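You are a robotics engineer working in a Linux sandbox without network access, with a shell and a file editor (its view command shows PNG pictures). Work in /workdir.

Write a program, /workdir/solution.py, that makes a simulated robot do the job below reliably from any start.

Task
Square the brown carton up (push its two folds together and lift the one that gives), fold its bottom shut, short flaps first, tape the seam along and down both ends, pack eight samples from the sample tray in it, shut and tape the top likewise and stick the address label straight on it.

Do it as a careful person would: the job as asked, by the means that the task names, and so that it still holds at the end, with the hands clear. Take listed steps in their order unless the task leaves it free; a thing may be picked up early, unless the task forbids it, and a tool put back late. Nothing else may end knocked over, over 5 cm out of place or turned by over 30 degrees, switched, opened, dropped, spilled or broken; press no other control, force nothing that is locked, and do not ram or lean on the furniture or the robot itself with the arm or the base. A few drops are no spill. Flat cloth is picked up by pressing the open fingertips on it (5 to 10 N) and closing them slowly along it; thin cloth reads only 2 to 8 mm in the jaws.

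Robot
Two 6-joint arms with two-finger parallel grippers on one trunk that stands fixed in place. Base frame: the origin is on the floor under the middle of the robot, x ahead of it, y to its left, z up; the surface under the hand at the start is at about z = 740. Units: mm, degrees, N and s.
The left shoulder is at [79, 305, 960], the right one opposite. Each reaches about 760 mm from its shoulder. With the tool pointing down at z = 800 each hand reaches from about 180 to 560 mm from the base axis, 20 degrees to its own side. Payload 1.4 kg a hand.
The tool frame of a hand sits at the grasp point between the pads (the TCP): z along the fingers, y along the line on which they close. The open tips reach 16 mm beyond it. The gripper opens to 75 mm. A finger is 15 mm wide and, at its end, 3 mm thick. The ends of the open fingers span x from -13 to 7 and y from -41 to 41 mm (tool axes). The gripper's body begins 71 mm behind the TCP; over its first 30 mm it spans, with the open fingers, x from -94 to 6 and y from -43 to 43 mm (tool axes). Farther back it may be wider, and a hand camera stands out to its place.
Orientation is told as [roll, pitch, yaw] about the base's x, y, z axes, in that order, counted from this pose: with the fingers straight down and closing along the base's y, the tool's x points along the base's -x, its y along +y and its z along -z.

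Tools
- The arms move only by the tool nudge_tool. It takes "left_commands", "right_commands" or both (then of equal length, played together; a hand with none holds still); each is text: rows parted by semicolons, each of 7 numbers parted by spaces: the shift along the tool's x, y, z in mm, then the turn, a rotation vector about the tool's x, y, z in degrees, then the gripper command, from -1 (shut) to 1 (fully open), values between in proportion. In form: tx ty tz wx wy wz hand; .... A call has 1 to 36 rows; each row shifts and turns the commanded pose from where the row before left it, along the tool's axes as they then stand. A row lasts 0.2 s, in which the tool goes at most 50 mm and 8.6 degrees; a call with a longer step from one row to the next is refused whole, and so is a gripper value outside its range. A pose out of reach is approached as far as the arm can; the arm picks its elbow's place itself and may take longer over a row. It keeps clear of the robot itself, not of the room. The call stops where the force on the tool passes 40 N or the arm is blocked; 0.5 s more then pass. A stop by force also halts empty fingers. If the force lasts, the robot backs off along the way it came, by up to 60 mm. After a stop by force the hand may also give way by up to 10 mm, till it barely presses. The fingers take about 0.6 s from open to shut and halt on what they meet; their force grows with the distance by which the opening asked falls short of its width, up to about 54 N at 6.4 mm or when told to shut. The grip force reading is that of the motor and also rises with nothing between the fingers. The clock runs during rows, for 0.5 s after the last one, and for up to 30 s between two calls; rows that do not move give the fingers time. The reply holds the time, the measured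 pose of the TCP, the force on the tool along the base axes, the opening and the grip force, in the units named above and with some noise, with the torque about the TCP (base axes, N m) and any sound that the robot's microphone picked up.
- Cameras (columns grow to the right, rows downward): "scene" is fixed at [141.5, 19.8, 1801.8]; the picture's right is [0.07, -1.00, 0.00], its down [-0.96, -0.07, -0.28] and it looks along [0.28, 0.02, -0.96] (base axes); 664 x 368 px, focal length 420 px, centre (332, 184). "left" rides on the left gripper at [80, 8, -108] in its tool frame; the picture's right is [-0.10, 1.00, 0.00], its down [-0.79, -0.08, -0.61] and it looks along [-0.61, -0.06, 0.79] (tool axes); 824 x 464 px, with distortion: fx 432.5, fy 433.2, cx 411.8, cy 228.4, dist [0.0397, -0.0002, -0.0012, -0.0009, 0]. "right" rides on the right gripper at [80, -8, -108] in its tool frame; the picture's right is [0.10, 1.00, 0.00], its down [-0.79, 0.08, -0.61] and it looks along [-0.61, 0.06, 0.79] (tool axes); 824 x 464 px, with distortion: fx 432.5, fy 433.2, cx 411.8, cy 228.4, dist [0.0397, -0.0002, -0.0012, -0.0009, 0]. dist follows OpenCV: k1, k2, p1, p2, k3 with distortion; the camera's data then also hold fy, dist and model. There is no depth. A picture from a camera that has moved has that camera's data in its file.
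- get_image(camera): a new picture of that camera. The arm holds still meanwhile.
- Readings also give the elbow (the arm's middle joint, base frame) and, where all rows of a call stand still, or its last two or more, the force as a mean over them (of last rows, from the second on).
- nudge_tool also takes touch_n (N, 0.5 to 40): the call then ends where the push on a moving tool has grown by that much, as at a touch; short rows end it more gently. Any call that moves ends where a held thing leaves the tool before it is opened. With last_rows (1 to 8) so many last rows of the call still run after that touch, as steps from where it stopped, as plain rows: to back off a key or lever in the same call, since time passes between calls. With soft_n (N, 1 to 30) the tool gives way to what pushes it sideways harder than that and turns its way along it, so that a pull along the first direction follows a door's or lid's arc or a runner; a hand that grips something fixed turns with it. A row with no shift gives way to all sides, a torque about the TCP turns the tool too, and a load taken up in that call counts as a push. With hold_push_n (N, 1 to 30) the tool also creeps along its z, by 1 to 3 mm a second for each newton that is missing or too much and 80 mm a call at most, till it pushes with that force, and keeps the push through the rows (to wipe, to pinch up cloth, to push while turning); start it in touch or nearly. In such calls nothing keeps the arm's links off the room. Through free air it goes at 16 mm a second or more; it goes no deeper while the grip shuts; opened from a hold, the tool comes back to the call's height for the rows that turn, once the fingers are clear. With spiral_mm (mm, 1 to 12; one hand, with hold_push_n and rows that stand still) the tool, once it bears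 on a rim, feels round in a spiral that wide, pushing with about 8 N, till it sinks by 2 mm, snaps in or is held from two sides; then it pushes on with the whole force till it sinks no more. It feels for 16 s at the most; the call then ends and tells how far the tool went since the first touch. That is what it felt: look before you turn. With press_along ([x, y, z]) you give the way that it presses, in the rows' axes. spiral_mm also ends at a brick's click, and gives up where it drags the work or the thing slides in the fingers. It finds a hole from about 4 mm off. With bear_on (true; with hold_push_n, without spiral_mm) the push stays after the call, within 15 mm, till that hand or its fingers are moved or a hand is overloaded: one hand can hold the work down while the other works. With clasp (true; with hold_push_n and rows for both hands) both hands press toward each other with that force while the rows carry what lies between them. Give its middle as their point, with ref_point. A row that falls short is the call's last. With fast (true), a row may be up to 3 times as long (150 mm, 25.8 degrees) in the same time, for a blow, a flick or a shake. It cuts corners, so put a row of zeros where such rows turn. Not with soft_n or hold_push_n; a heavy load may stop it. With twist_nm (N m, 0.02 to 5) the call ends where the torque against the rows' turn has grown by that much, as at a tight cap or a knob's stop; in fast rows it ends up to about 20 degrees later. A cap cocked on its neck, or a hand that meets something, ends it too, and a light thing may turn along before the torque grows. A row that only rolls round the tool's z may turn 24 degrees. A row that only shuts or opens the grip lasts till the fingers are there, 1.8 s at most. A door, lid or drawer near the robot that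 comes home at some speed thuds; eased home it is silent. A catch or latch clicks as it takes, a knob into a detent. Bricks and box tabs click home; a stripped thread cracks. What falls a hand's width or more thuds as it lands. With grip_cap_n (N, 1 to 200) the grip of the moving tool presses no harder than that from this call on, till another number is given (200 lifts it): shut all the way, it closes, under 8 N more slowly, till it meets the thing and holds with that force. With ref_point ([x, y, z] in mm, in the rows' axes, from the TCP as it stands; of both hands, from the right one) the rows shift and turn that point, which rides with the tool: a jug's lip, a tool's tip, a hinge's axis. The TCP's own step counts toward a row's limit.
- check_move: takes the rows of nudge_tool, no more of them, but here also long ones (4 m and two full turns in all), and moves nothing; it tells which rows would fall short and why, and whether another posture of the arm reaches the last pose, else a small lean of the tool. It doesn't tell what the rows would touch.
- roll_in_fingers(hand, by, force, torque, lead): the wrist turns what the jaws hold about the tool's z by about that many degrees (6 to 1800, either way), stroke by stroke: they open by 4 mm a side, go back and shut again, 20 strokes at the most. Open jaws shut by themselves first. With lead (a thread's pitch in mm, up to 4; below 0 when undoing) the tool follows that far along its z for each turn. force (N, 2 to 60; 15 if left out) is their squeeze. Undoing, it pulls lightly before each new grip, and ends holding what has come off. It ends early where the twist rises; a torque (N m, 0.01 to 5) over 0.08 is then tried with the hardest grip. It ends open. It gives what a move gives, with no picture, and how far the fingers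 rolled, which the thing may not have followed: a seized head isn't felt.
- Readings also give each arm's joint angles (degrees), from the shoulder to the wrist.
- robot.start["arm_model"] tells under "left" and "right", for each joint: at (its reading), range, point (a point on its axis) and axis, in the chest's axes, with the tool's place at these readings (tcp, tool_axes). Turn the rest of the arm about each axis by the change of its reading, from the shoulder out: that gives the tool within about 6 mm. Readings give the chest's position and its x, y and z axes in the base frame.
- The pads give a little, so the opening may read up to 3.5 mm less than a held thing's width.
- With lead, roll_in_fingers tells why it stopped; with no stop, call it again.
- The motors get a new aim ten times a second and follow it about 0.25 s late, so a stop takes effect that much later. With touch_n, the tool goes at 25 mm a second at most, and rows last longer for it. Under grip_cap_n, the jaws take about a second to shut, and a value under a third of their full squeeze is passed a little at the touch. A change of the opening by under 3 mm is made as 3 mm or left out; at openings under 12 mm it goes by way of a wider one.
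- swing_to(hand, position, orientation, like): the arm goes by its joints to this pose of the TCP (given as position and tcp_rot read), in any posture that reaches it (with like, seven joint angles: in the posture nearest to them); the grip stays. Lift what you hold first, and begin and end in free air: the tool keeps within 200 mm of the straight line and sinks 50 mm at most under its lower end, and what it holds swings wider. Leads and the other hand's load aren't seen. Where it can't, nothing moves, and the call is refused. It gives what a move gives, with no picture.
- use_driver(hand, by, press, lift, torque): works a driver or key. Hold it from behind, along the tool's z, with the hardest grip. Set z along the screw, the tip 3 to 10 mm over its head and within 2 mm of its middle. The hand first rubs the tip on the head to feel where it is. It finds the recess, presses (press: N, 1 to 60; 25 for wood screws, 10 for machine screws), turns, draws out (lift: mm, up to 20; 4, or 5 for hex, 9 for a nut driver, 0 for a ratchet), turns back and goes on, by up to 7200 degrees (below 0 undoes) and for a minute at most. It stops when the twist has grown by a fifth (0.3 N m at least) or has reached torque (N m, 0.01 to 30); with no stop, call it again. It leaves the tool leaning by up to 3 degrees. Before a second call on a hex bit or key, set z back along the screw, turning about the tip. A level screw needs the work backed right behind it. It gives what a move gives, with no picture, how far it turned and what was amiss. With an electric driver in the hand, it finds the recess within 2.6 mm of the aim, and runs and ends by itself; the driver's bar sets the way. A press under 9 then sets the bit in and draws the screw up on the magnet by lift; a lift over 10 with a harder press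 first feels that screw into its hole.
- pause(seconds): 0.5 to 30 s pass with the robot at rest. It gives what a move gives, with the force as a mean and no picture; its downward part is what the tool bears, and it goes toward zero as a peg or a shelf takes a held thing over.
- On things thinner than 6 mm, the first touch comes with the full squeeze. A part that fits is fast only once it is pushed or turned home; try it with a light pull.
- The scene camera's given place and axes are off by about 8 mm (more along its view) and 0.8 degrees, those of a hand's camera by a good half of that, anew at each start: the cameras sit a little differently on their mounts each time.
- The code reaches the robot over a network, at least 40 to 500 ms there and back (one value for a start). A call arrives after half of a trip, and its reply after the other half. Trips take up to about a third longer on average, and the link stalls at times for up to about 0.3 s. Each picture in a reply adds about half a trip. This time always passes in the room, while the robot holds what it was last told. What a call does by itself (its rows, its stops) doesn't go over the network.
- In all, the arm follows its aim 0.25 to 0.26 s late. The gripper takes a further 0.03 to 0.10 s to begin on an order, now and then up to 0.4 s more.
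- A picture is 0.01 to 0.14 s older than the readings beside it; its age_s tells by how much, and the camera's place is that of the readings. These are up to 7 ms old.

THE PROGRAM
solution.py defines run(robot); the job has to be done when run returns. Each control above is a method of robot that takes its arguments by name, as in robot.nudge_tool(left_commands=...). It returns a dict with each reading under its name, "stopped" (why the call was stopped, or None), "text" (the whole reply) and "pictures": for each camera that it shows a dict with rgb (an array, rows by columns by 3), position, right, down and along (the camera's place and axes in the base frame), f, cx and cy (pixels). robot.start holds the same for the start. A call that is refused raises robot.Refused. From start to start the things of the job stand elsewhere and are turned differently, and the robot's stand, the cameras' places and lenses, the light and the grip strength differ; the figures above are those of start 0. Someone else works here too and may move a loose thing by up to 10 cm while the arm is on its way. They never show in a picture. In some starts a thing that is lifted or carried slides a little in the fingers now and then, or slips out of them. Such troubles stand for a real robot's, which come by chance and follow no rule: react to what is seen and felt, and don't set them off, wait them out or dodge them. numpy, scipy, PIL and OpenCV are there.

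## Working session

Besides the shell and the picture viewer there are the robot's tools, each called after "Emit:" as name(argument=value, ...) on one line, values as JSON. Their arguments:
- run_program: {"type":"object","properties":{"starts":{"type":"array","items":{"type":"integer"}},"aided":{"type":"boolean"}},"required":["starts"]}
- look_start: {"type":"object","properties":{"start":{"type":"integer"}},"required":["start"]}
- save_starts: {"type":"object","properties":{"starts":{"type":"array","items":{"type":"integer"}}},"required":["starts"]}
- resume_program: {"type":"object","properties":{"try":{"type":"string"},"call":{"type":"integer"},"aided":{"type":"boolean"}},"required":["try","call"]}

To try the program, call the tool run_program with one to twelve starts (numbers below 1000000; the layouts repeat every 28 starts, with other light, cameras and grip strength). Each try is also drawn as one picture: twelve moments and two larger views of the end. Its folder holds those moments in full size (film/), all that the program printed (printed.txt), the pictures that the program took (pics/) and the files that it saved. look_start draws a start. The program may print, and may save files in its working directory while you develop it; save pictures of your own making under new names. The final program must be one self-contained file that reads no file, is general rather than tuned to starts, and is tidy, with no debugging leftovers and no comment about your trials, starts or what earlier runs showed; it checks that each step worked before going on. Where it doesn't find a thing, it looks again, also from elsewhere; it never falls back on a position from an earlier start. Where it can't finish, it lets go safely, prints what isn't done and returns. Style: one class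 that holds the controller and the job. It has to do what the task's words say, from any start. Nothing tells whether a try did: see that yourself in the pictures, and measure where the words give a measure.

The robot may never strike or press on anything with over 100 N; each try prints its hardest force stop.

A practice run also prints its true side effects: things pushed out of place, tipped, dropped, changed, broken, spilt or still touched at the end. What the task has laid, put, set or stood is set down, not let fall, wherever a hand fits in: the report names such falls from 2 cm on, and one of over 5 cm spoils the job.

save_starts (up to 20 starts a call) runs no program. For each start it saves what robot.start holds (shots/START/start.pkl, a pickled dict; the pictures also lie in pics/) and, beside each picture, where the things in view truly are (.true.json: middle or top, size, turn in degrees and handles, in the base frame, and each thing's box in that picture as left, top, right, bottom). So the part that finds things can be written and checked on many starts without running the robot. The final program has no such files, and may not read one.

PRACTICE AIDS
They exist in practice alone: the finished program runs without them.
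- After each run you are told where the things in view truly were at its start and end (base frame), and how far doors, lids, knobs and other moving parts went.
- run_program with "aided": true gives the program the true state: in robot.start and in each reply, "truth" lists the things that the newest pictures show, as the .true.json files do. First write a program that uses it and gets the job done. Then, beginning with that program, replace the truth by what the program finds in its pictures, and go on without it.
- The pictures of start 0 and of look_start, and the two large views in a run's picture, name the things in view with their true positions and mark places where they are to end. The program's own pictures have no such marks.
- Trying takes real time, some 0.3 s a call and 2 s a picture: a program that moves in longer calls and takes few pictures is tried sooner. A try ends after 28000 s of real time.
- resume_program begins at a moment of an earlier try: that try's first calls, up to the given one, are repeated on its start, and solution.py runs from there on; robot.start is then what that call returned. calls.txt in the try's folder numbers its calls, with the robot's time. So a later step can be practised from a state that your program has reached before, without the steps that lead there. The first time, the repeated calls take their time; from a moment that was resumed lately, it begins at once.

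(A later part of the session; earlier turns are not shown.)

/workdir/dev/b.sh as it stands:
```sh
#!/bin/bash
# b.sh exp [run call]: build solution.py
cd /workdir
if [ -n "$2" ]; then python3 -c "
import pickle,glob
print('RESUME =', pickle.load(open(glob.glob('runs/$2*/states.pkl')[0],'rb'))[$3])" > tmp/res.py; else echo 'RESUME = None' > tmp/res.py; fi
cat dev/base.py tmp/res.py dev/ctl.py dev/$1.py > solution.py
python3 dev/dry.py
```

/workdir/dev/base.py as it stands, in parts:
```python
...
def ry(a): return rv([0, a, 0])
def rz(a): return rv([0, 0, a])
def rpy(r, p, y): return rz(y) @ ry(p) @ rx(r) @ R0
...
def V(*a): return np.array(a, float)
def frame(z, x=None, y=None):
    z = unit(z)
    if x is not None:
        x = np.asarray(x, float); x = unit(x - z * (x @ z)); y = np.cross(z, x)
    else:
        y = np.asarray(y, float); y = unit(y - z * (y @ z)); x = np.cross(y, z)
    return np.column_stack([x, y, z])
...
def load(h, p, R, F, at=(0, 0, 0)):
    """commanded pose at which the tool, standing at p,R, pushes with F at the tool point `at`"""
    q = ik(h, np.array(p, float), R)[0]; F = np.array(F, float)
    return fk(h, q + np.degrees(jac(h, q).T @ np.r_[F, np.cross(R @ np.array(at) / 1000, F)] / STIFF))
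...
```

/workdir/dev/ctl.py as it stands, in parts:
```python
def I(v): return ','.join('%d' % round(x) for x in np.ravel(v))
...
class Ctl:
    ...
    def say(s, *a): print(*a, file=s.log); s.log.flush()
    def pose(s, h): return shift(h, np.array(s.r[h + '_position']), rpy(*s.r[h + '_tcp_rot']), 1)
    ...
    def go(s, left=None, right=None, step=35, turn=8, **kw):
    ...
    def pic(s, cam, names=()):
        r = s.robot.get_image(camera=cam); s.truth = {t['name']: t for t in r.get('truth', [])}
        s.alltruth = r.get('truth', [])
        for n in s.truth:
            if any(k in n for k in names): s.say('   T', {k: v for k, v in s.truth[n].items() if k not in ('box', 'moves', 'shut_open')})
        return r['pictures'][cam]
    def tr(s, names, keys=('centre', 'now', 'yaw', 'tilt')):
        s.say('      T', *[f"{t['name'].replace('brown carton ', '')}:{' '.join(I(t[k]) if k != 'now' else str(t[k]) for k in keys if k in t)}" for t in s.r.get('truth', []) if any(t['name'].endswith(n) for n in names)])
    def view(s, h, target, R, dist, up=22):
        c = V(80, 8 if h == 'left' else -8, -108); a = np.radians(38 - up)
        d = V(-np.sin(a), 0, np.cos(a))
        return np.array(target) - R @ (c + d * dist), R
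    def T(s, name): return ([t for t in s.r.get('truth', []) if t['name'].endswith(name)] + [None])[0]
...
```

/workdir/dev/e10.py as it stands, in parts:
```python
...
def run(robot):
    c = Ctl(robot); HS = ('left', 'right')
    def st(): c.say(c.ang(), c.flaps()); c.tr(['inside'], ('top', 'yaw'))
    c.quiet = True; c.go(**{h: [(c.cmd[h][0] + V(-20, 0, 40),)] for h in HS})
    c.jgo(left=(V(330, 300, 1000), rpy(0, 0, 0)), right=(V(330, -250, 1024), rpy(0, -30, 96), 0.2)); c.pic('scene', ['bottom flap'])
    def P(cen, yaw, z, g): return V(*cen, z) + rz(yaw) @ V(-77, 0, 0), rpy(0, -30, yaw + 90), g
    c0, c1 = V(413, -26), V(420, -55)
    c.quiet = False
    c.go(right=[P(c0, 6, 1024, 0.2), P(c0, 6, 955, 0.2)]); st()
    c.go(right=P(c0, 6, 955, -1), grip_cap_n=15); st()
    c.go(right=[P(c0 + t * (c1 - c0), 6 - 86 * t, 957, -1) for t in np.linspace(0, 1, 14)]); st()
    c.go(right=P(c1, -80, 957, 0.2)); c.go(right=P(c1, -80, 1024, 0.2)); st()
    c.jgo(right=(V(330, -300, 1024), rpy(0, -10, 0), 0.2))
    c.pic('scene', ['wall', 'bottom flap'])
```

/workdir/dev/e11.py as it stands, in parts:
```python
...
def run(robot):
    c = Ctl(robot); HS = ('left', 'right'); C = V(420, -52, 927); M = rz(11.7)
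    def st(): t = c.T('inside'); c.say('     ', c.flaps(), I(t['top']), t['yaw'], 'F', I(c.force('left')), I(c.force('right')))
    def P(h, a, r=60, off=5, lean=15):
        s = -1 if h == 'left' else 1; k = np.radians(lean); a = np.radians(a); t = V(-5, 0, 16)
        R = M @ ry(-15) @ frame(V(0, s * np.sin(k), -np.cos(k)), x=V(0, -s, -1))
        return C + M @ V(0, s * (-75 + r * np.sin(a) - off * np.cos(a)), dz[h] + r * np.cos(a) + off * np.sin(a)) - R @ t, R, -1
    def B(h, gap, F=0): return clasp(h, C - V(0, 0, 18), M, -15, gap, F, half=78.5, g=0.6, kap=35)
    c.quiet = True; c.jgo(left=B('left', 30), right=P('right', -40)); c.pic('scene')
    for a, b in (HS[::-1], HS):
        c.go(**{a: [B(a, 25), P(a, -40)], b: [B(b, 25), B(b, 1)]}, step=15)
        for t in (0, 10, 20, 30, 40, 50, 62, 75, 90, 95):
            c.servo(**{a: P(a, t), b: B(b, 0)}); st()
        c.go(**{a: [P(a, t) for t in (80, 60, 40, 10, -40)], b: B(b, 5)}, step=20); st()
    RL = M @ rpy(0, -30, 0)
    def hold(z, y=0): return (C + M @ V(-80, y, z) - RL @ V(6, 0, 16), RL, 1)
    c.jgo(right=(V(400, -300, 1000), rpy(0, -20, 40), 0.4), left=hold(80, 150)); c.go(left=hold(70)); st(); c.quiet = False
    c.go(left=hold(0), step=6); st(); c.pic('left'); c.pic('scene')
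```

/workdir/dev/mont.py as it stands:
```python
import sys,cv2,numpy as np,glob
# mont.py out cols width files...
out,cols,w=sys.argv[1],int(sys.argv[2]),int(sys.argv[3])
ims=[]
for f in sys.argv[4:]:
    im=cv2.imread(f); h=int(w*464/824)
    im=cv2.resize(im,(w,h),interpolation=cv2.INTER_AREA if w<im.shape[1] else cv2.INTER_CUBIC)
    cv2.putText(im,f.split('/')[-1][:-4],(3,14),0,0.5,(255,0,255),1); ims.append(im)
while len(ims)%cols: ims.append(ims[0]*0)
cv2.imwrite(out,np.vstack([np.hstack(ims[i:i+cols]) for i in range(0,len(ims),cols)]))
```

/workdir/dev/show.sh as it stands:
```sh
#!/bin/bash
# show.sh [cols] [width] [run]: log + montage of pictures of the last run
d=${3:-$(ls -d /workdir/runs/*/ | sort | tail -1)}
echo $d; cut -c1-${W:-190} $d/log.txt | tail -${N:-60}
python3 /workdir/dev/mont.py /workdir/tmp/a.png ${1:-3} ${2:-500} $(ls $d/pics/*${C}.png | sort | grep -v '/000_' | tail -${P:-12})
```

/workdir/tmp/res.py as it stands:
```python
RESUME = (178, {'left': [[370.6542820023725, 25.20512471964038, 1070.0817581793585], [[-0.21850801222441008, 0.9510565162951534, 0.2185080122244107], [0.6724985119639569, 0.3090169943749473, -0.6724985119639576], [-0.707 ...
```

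Emit:
resume_program(try="045_start25", call=178, aided=true)

```text
start 25: the program ran to its end; ended at 396 s after 17 calls; force stops 0; side effects: fs label is still touched; picture: runs/046_start25/film.png
truly, at the start (base frame, mm): brown carton middle [400.0, -1.0, 742.0], turned -90.0 degrees; sample middle [501.0, 221.0, 768.0], turned 72.0 degrees; brown carton inside top [350.0, -1.0, 818.0], turned -90.0 degrees; sample middle [457.0, 327.0, 768.0], turned 68.0 degrees; sample middle [383.0, 354.0, 768.0], turned 82.0 degrees; sample middle [575.0, 195.0, 768.0], turned 58.0 degrees; sample middle [355.0, 275.0, 768.0], turned 75.0 degrees; sample middle [428.0, 248.0, 768.0], turned 61.0 degrees; sample middle [530.0, 300.0, 768.0], turned 79.0 degrees; sample middle [603.0, 274.0, 768.0], turned 65.0 degrees; address label middle [435.0, -514.0, 820.0], turned -90.0 degrees; brown carton front bottom flap middle [306.0, -1.0, 742.0], turned to 0.0 degrees (shut 90.0, open 0.0); brown carton left bottom flap middle [310.0, 34.0, 748.0], turned to 0.0 degrees (shut 90.0, open 0.0); brown carton back bottom flap middle [306.0, -151.0, 751.0], turned to 0.0 degrees (shut 90.0, open 0.0); brown carton left wall middle [400.0, 34.0, 748.0], turned to 2.0 degrees (shut 90.0, open 0.0); sample tray middle [479.0, 274.0, 746.0], turned 70.0 degrees
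truly, at the end (base frame, mm): brown carton middle [381.0, 17.0, 871.0], turned -163.0 degrees; sample middle [501.0, 221.0, 768.0], turned 72.0 degrees; brown carton inside top [403.0, -56.0, 921.0], turned -163.0 degrees; sample middle [457.0, 327.0, 768.0], turned 68.0 degrees; sample middle [383.0, 354.0, 768.0], turned 82.0 degrees; sample middle [575.0, 195.0, 768.0], turned 58.0 degrees; sample middle [355.0, 275.0, 768.0], turned 75.0 degrees; sample middle [428.0, 248.0, 768.0], turned 61.0 degrees; sample middle [530.0, 300.0, 768.0], turned 79.0 degrees; sample middle [603.0, 274.0, 768.0], turned 65.0 degrees; address label middle [419.0, -92.0, 935.0], turned -74.0 degrees; brown carton back bottom flap middle [408.0, -95.0, 927.0], turned to 90.3 degrees (shut 90.0, open 0.0); brown carton right bottom flap middle [330.0, -80.0, 921.0], turned to 92.9 degrees (shut 90.0, open 0.0); brown carton front bottom flap middle [392.0, -19.0, 927.0], turned to 90.3 degrees (shut 90.0, open 0.0); brown carton back wall middle [419.0, -132.0, 871.0], turned to 92.6 degrees (shut 90.0, open 0.0); brown carton right wall middle [293.0, -90.0, 871.0], turned to 87.4 degrees (shut 90.0, open 0.0)
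truly, parts that move: brown carton front bottom flap turns from 90 (shut) to 0 (open) degrees: 0 at the start, 0 to 90.4 on the way, 90.3 at the end; brown carton left bottom flap turns from 90 (shut) to 0 (open) degrees: 0 at the start, 0 to 92.3 on the way, 92.3 at the end; brown carton back bottom flap turns from 90 (shut) to 0 (open) degrees: 0 at the start, 0 to 90.4 on the way, 90.3 at the end; brown carton left wall turns from 90 (shut) to 0 (open) degrees: 2 at the start, 2 to 2 on the way, 2 at the end; brown carton right bottom flap turns from 90 (shut) to 0 (open) degrees: 92.9 at the start, 92.9 to 92.9 on the way, 92.9 at the end; brown carton right wall turns from 90 (shut) to 0 (open) degrees: 87.4 at the start, 87.4 to 87.4 on the way, 87.4 at the end; brown carton back wall turns from 90 (shut) to 0 (open) degrees: 92.6 at the start, 92.6 to 92.6 on the way, 92.6 at the end
```

```bash
cd /workdir; C=left W=230 P=4 N=40 dev/show.sh 2 700
```

```text
/workdir/runs/046_start25/
#180 l 379,33,1001 0,-40,-70 e -1,-2,2 0,0,0 F 1,-1,1 w75 
#181 r 402,-87,1003 69,12,-45 e 0,0,0 0,0,0 F -2,0,-1 w0 
     label 9,-37,42 -70.0 38 [940.0, 1006.0]
      T inside:424,-34,921 -160
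#182 r 402,-86,984 69,12,-45 e 0,1,0 0,0,0 F -1,-1,1 w0 
     label 12,-37,27 -70.0 33 [929.0, 987.0]
      T inside:424,-34,921 -160
#183 r 396,-89,966 69,12,-45 e 1,-1,-1 0,0,-1 F 1,0,2 w0 
     label 9,-39,18 -71.0 21 [929.0, 969.0]
      T inside:424,-34,921 -160
#186 r 390,-91,952 69,12,-45 e 1,0,-1 0,0,-1 F 0,0,1 w0 
     label 5,-38,11 -71.0 12 [929.0, 954.0]
      T inside:424,-34,921 -160
#187 r 388,-92,942 70,12,-45 e 2,1,2 0,-1,-1 F 0,0,2 w0 
     label 4,-39,6 -71.0 1 [929.0, 945.0]
      T inside:423,-34,921 -160
#190 r 387,-93,943 69,12,-45 e 2,0,-1 0,0,0 F 0,1,-1 w11 
     label 2,-39,3 -71.0 0 [928.0, 940.0]
      T inside:422,-35,921 -160
#193 r 366,-111,945 69,12,-45 e 2,1,-1 0,0,0 F 1,0,-1 w11 
     label -25,-53,4 -74.0 0 [928.0, 943.0]
      T inside:403,-56,921 -163
```

View /workdir/tmp/a.png

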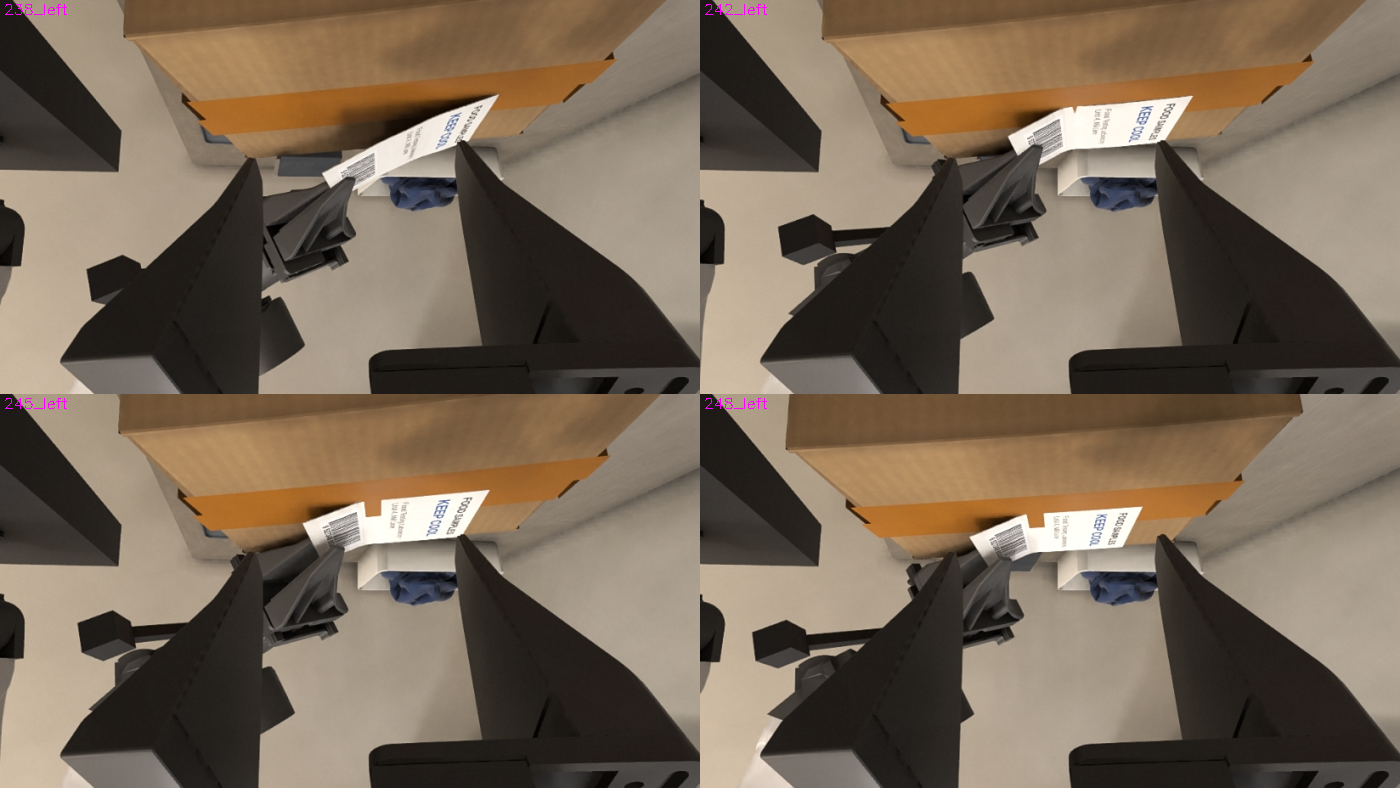

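```bash
cd /workdir; cp dev/e7.py dev/e17.py
(cat dev/h.py; cat <<'EOF'
def LR(yaw=0, tilt=20, hd=30): return rz(yaw) @ ry(tilt) @ frame(rz(hd) @ V(1, 0, 0), y=V(0, 0, 1))
def run(robot):
    c = Ctl(robot); C = V(424, -34, 930.5); M = rz(20)
    def st():
        t = c.T('label'); t and c.say('     label', I(M.T @ (t['centre'] - C)), t['yaw'], t['tilt'], t['foot_top_z']); c.tr(['inside'], ('top', 'yaw'))
    def P(s, z, g=-1, tilt=24, y=-34): R = LR(18, tilt); return C + M @ V(s, y, z - 3.7) - R @ V(0, 0, 16), R, g
    def B(s, y, z, F=0, g=-1, k=55): R = M @ ry(-10) @ frame(V(0, -np.cos(np.radians(k)), -np.sin(np.radians(k))), x=V(0, 1, -1)); return load('left', C + M @ V(s, y, z) - R @ V(3, 0, 16), R, (0, 0, -F), (0, 0, 16)) + (g,)
    c.go(left=[B(40, 40, 40), B(40, -25, 25), B(40, -25, 2), B(40, -25, 2, 12)], step=8); st()
    c.go(right=P(-43, 11, -0.7)); st()
    for d in (15, 30, 45, 60):
        c.go(right=P(-43 - d, 11 + d / 10, -0.7), step=4); st()
        if d in (30, 60): c.pic('right'); c.pic('scene')
    c.go(right=[P(-110, 50, -0.7, y=-60), P(-110, 50, -0.7, y=-160)])
    for s in (0, -42):
        p = M.T @ (c.pose('left')[0] - C); c.quiet = True
        c.go(left=[B(p[0], -25, 25), B(s, -34, 25), B(s, -34, 2), B(s, -34, 2, 8), B(s, -34, 2), B(s, -34, 25)], step=8); st()
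    c.go(left=(*c.view('left', C + M @ V(-10, -34, 10), rpy(0, -35, -70), 260, 4), 1)); c.pic('left'); c.pic('scene'); c.r = c.robot.pause(seconds=5); st()
EOF
) > dev/e7.py; dev/b.sh e7 046 189
```

```text
dry ok
```

Emit:
resume_program(try="046_start25", call=189, aided=true)

```text
start 25: the program ran to its end; ended at 426 s after 17 calls; force stops 0; side effects: none; picture: runs/047_start25/film.png
truly, at the start (base frame, mm): brown carton middle [400.0, -1.0, 742.0], turned -90.0 degrees; sample middle [501.0, 221.0, 768.0], turned 72.0 degrees; brown carton inside top [350.0, -1.0, 818.0], turned -90.0 degrees; sample middle [457.0, 327.0, 768.0], turned 68.0 degrees; sample middle [383.0, 354.0, 768.0], turned 82.0 degrees; sample middle [575.0, 195.0, 768.0], turned 58.0 degrees; sample middle [355.0, 275.0, 768.0], turned 75.0 degrees; sample middle [428.0, 248.0, 768.0], turned 61.0 degrees; sample middle [530.0, 300.0, 768.0], turned 79.0 degrees; sample middle [603.0, 274.0, 768.0], turned 65.0 degrees; address label middle [435.0, -514.0, 820.0], turned -90.0 degrees; brown carton front bottom flap middle [306.0, -1.0, 742.0], turned to 0.0 degrees (shut 90.0, open 0.0); brown carton left bottom flap middle [310.0, 34.0, 748.0], turned to 0.0 degrees (shut 90.0, open 0.0); brown carton back bottom flap middle [306.0, -151.0, 751.0], turned to 0.0 degrees (shut 90.0, open 0.0); brown carton left wall middle [400.0, 34.0, 748.0], turned to 2.0 degrees (shut 90.0, open 0.0); sample tray middle [479.0, 274.0, 746.0], turned 70.0 degrees
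truly, at the end (base frame, mm): brown carton middle [395.0, 37.0, 871.0], turned -160.0 degrees; sample middle [501.0, 221.0, 768.0], turned 72.0 degrees; brown carton inside top [422.0, -35.0, 921.0], turned -160.0 degrees; sample middle [457.0, 327.0, 768.0], turned 68.0 degrees; sample middle [383.0, 354.0, 768.0], turned 82.0 degrees; sample middle [575.0, 195.0, 768.0], turned 58.0 degrees; sample middle [355.0, 275.0, 768.0], turned 75.0 degrees; sample middle [428.0, 248.0, 768.0], turned 61.0 degrees; sample middle [530.0, 300.0, 768.0], turned 79.0 degrees; sample middle [603.0, 274.0, 768.0], turned 65.0 degrees; address label middle [439.0, -71.0, 929.0], turned -70.0 degrees; brown carton front bottom flap middle [409.0, 1.0, 927.0], turned to 90.3 degrees (shut 90.0, open 0.0); brown carton right bottom flap middle [350.0, -64.0, 921.0], turned to 92.9 degrees (shut 90.0, open 0.0); brown carton left bottom flap middle [488.0, -9.0, 922.0], turned to 92.3 degrees (shut 90.0, open 0.0); brown carton back bottom flap middle [429.0, -74.0, 927.0], turned to 90.4 degrees (shut 90.0, open 0.0); brown carton right wall middle [314.0, -75.0, 871.0], turned to 87.4 degrees (shut 90.0, open 0.0)
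truly, parts that move: brown carton front bottom flap turns from 90 (shut) to 0 (open) degrees: 0 at the start, 0 to 90.4 on the way, 90.3 at the end; brown carton left bottom flap turns from 90 (shut) to 0 (open) degrees: 0 at the start, 0 to 92.3 on the way, 92.3 at the end; brown carton back bottom flap turns from 90 (shut) to 0 (open) degrees: 0 at the start, 0 to 90.4 on the way, 90.4 at the end; brown carton left wall turns from 90 (shut) to 0 (open) degrees: 2 at the start, 2 to 87.4 on the way, 87.4 at the end; brown carton right bottom flap turns from 90 (shut) to 0 (open) degrees: 92.9 at the start, 92.9 to 92.9 on the way, 92.9 at the end; brown carton right wall turns from 90 (shut) to 0 (open) degrees: 87.4 at the start, 87.4 to 87.4 on the way, 87.4 at the end; brown carton back wall turns from 90 (shut) to 0 (open) degrees: 92.6 at the start, 92.6 to 92.6 on the way, 92.6 at the end
```

```bash
cd /workdir; C=t W=230 P=3 N=40 dev/show.sh 3 550
```

```text
/workdir/runs/047_start25/
#190 l 464,-36,943 11,-34,-76 e 19,-15,21 -4,-5,0 F -2,0,12 w0 
     label 4,-39,5 -70.0 0 [928.0, 944.0]
      T inside:423,-34,921 -160
#191 r 388,-93,943 69,11,-44 e 3,-1,-1 0,-1,0 F -1,1,-2 w11 
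     label 3,-39,3 -70.0 0 [928.0, 940.0]
      T inside:423,-35,921 -160
#192 r 374,-97,944 69,11,-44 e 2,0,-1 0,0,0 F 1,0,-1 w11 
     label 3,-39,1 -70.0 0 [928.0, 935.0]
      T inside:423,-35,921 -160
#193 r 359,-103,946 69,12,-45 e 2,0,-1 0,0,0 F 2,1,-2 w11 
     label 3,-39,0 -70.0 0 [928.0, 931.0]
      T inside:423,-35,921 -160
#196 r 345,-107,948 69,12,-45 e 2,1,0 0,0,-1 F 1,1,-1 w11 
     label 3,-39,0 -70.0 0 [928.0, 931.0]
      T inside:423,-35,921 -160
#197 r 330,-112,949 69,12,-45 e 1,0,0 0,0,-1 F 1,0,-1 w11 
     label 3,-39,0 -70.0 0 [928.0, 931.0]
      T inside:423,-35,921 -160
#200 r 366,-233,981 69,12,-44 e 0,0,-1 0,0,0 F -2,1,0 w11 
     label 1,-38,0 -70.0 0 [928.0, 931.0]
      T inside:422,-34,921 -160
     label 1,-40,-1 -70.0 0 [928.0, 930.0]
      T inside:422,-35,921 -160
     label 1,-40,-1 -70.0 0 [928.0, 930.0]
      T inside:422,-35,921 -160
```

View /workdir/tmp/a.png

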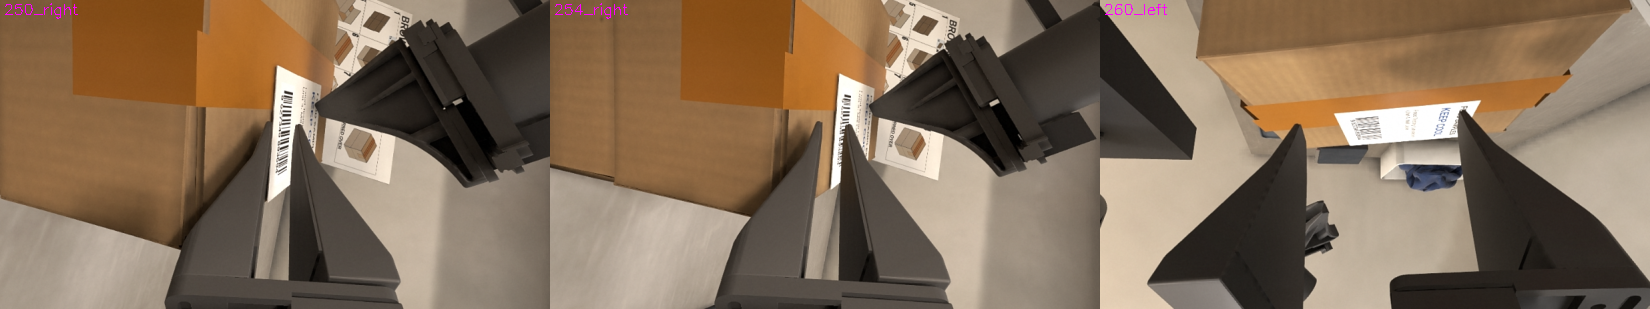

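```bash
cd /workdir; cp dev/e7.py dev/e18.py
python3 - <<'EOF'
a=open('dev/e10.py').read(); b=open('dev/e11.py').read()
a=a[a.index('def run'):]
a=a.replace("def run(robot):\n    c = Ctl(robot); HS","def yaw(c):\n    HS").replace("c.quiet = False","pass").replace("c.pic('scene', ['wall', 'bottom flap'])","").replace(", ['bottom flap']","")
b=b.replace("c = Ctl(robot);","c = Ctl(robot); yaw(c);")
open('dev/e7.py','w').write(b+a)
EOF
dev/b.sh e7 026 59
```

```text
dry ok
```

Emit:
resume_program(try="026_start25", call=59, aided=true)

```text
start 25: the program crashed; ended at 194 s after 37 calls; force stops 10, the hardest at 52 N; side effects: fs carton front bottom is still touched; picture: runs/048_start25/film.png
truly, at the start (base frame, mm): brown carton middle [400.0, -1.0, 742.0], turned -90.0 degrees; sample middle [501.0, 221.0, 768.0], turned 72.0 degrees; brown carton inside top [350.0, -1.0, 818.0], turned -90.0 degrees; sample middle [457.0, 327.0, 768.0], turned 68.0 degrees; sample middle [383.0, 354.0, 768.0], turned 82.0 degrees; sample middle [575.0, 195.0, 768.0], turned 58.0 degrees; sample middle [355.0, 275.0, 768.0], turned 75.0 degrees; sample middle [428.0, 248.0, 768.0], turned 61.0 degrees; sample middle [530.0, 300.0, 768.0], turned 79.0 degrees; sample middle [603.0, 274.0, 768.0], turned 65.0 degrees; address label middle [435.0, -514.0, 820.0], turned -90.0 degrees; brown carton front bottom flap middle [306.0, -1.0, 742.0], turned to 0.0 degrees (shut 90.0, open 0.0); brown carton left bottom flap middle [310.0, 34.0, 748.0], turned to 0.0 degrees (shut 90.0, open 0.0); brown carton back bottom flap middle [306.0, -151.0, 751.0], turned to 0.0 degrees (shut 90.0, open 0.0); brown carton left wall middle [400.0, 34.0, 748.0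], turned to 2.0 degrees (shut 90.0, open 0.0); sample tray middle [479.0, 274.0, 746.0], turned 70.0 degrees
truly, at the end (base frame, mm): brown carton middle [397.0, -74.0, 871.0], turned -141.0 degrees; sample middle [501.0, 221.0, 768.0], turned 72.0 degrees; sample middle [457.0, 327.0, 768.0], turned 68.0 degrees; sample middle [383.0, 354.0, 768.0], turned 82.0 degrees; sample middle [575.0, 195.0, 768.0], turned 58.0 degrees; sample middle [355.0, 275.0, 768.0], turned 75.0 degrees; sample middle [428.0, 248.0, 768.0], turned 61.0 degrees; sample middle [530.0, 300.0, 768.0], turned 79.0 degrees; sample middle [603.0, 274.0, 768.0], turned 65.0 degrees; address label middle [435.0, -514.0, 820.0], turned -90.0 degrees; brown carton front bottom flap middle [398.0, -75.0, 965.0], turned to 1.4 degrees (shut 90.0, open 0.0); brown carton right bottom flap middle [385.0, -184.0, 935.0], turned to 72.7 degrees (shut 90.0, open 0.0); brown carton back bottom flap middle [489.0, -196.0, 965.0], turned to 1.4 degrees (shut 90.0, open 0.0); brown carton right wall middle [356.0, -206.0, 871.0], turned to 87.7 degrees (shut 90.0, open 0.0); brown carton left bottom flap middle [501.0, -87.0, 935.0], turned to 72.0 degrees (shut 90.0, open 0.0); brown carton back wall middle [489.0, -197.0, 871.0], turned to 92.3 degrees (shut 90.0, open 0.0)
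truly, parts that move: brown carton front bottom flap turns from 90 (shut) to 0 (open) degrees: 0 at the start, -1.5 to 9.7 on the way, 1.4 at the end; brown carton left bottom flap turns from 90 (shut) to 0 (open) degrees: 0 at the start, 0 to 134.1 on the way, 72 at the end; brown carton back bottom flap turns from 90 (shut) to 0 (open) degrees: 0 at the start, -1.5 to 9.5 on the way, 1.4 at the end; brown carton left wall turns from 90 (shut) to 0 (open) degrees: 2 at the start, 2 to 102.8 on the way, 87.1 at the end; brown carton back wall turns from 90 (shut) to 0 (open) degrees: 178 at the start, 45 to 178 on the way, 92.3 at the end; brown carton back top flap turns from 90 (shut) to 0 (open) degrees: 0 at the start, -0.2 to 4.1 on the way, 4.1 at the end; brown carton left top flap turns from 90 (shut) to 0 (open) degrees: 0 at the start, 0 to 4.1 on the way, 1.3 at the end; brown carton front top flap turns from 90 (shut) to 0 (open) degrees: 0 at the start, 0 to 12.1 on the way, 1.6 at the end
Traceback (most recent call last):
  File "solution.py", line 207, in run
    c.jgo(right=(V(400, -300, 1000), rpy(0, -20, 40), 0.4), left=hold(80, 150)); c.go(left=hold(70)); st(); c.quiet = False
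                                                                                                      ~~^^
  File "solution.py", line 193, in st
    def st(): t = c.T('inside'); c.say('     ', c.flaps(), I(t['top']), t['yaw'], 'F', I(c.force('left')), I(c.force('right')))
                                                             ~^^^^^^^
TypeError: 'NoneType' object is not subscriptable
```

```bash
cd /workdir; W=230 P=2 N=28 dev/show.sh 2 600
```

```text
/workdir/runs/048_start25/
      bb:7 fb:3 ft:2 rb:73 419,-30,921 -167.0 F 0,2,0 -4,-4,12
#81 l 390,63,892 18,-47,-90 e -10,22,-21 6,4,3 F 0,2,0 w60 stopped in row 5 (right hand): the force on the tool passed its limit at 49 N (the reading
#81 r 442,-119,995 -24,-4,102 e 21,-43,58 -8,-10,-5 F -3,-3,12 w0 stopped in row 5 (right hand): the force on the tool passed its limit at 49 N (the reading
      bb:6 fb:3 ft:2 rb:73 420,-29,921 -166.0 F 0,2,0 -3,-3,12
#82 l 390,67,891 17,-47,-89 e -9,22,-22 6,5,4 F 0,2,0 w60 stopped in row 5 (right hand): the force on the tool passed its limit at 52 N (the reading
#82 r 445,-115,994 -24,-4,102 e 3,61,15 -8,-11,-5 F -4,-2,13 w0 stopped in row 5 (right hand): the force on the tool passed its limit at 52 N (the reading
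      bb:6 fb:2 ft:2 rb:73 423,-25,921 -166.0 F 0,2,0 -4,-2,13
      fb:2 bb:1 rb:73 lb:72 429,-48,923 -167.0 F -2,3,-1 2,-2,-1
      fb:5 bb:1 rb:73 lb:72 429,-53,923 -168.0 F -3,5,1 0,-2,0
      fb:9 bb:1 rb:73 lb:72 431,-55,923 -168.0 F -2,5,4 2,-4,0
      fb:9 bb:1 rb:73 lb:72 432,-59,921 -168.0 F -6,11,8 -2,-6,-1
      fb:9 bb:2 rb:73 lb:72 433,-63,920 -168.0 F -6,14,19 1,-13,0
      fb:10 bb:4 rb:73 lb:73 434,-70,920 -168.0 F -11,24,28 5,-22,0
#90 l 401,14,994 17,-9,-81 e -35,121,23 25,3,7 F 0,2,5 w0 stopped in row 2 (left hand): the force on the tool passed its limit at 44 N (the readings
#90 r 446,-164,899 -23,-46,119 e 22,-48,-53 -18,-4,-3 F 1,-1,-2 w60 stopped in row 2 (left hand): the force on the tool passed its limit at 44 N (the readings
      fb:8 bb:4 rb:73 bt:2 434,-70,921 -169.0 F 0,2,5 1,-1,-2
#91 l 401,15,990 17,-7,-81 e -10,41,29 8,-1,2 F -3,5,7 w0 stopped in row 5 (left hand): the force on the tool passed its limit at 43 N (the readings
#91 r 448,-169,899 -22,-46,118 e 10,-24,-11 -7,-2,-2 F -1,-2,0 w60 stopped in row 5 (left hand): the force on the tool passed its limit at 43 N (the readings
      fb:9 bb:3 rb:73 bt:3 434,-71,921 -169.0 F -3,5,7 -1,-2,0
#92 l 402,16,990 19,-6,-81 e -10,45,45 9,-2,2 F -3,4,9 w0 stopped in row 6 (left hand): the force on the tool passed its limit at 49 N (the readings
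#92 r 449,-170,898 -22,-45,118 e 11,-25,-12 -7,-2,-2 F 0,-1,0 w60 stopped in row 6 (left hand): the force on the tool passed its limit at 49 N (the readings
      fb:9 bb:2 rb:73 bt:3 434,-71,921 -169.0 F -3,4,9 0,-1,0
#93 l 402,18,991 20,-6,-80 e -9,47,50 9,-3,3 F -3,2,9 w0 stopped in row 5 (left hand): the force on the tool passed its limit at 49 N (the readings
#93 r 450,-168,899 -23,-45,118 e 12,-23,-11 -7,-2,-2 F 1,-2,-1 w60 stopped in row 5 (left hand): the force on the tool passed its limit at 49 N (the readings
      fb:8 bb:3 rb:73 bt:3 434,-70,921 -169.0 F -3,2,9 1,-2,-1
#94 l 403,15,990 19,-6,-81 e 12,-56,7 9,-2,2 F -5,6,9 w0 stopped in row 5 (left hand): the force on the tool passed its limit at 41 N (the readings
#94 r 451,-171,899 -23,-45,118 e 12,-22,-12 -7,-2,-2 F -1,-2,-1 w60 stopped in row 5 (left hand): the force on the tool passed its limit at 41 N (the readings
      fb:9 bb:2 rb:73 bt:4 434,-72,921 -169.0 F -5,6,9 -1,-2,-1
```

```bash
cd /workdir; ls dev runs | head -120
```

```text
dev:
b.sh
base.py
cal1.py
cal2.py
cal3.py
ctl.py
dry.py
e1.py
e10.py
e11.py
e12.py
e13.py
e14.py
e15.py
e16.py
e17.py
e18.py
e2.py
e3.py
e4.py
e5.py
e6.py
e7.py
e8.py
e9.py
g.py
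gd.py
h.py
lay.py
layouts.pkl
mont.py
mounts.pkl
show.sh
v.py

runs:
003_start2
004_start0
005_start0
006_start0
007_start6
008_start6
009_start6
010_start6
011_start2
011_start22
011_start25
012_start25
013_start25
014_start25
015_start25
016_start25
017_start25
018_start25
019_start25
020_start25
021_start25
022_start25
023_start25
024_start25
025_start25
026_start25
027_start25
028_start25
029_start25
030_start25
031_start25
032_start25
033_start25
034_start25
035_start25
036_start25
037_start25
038_start25
039_start25
040_start25
041_start25
042_start25
043_start25
044_start25
045_start25
046_start25
047_start25
048_start25
```

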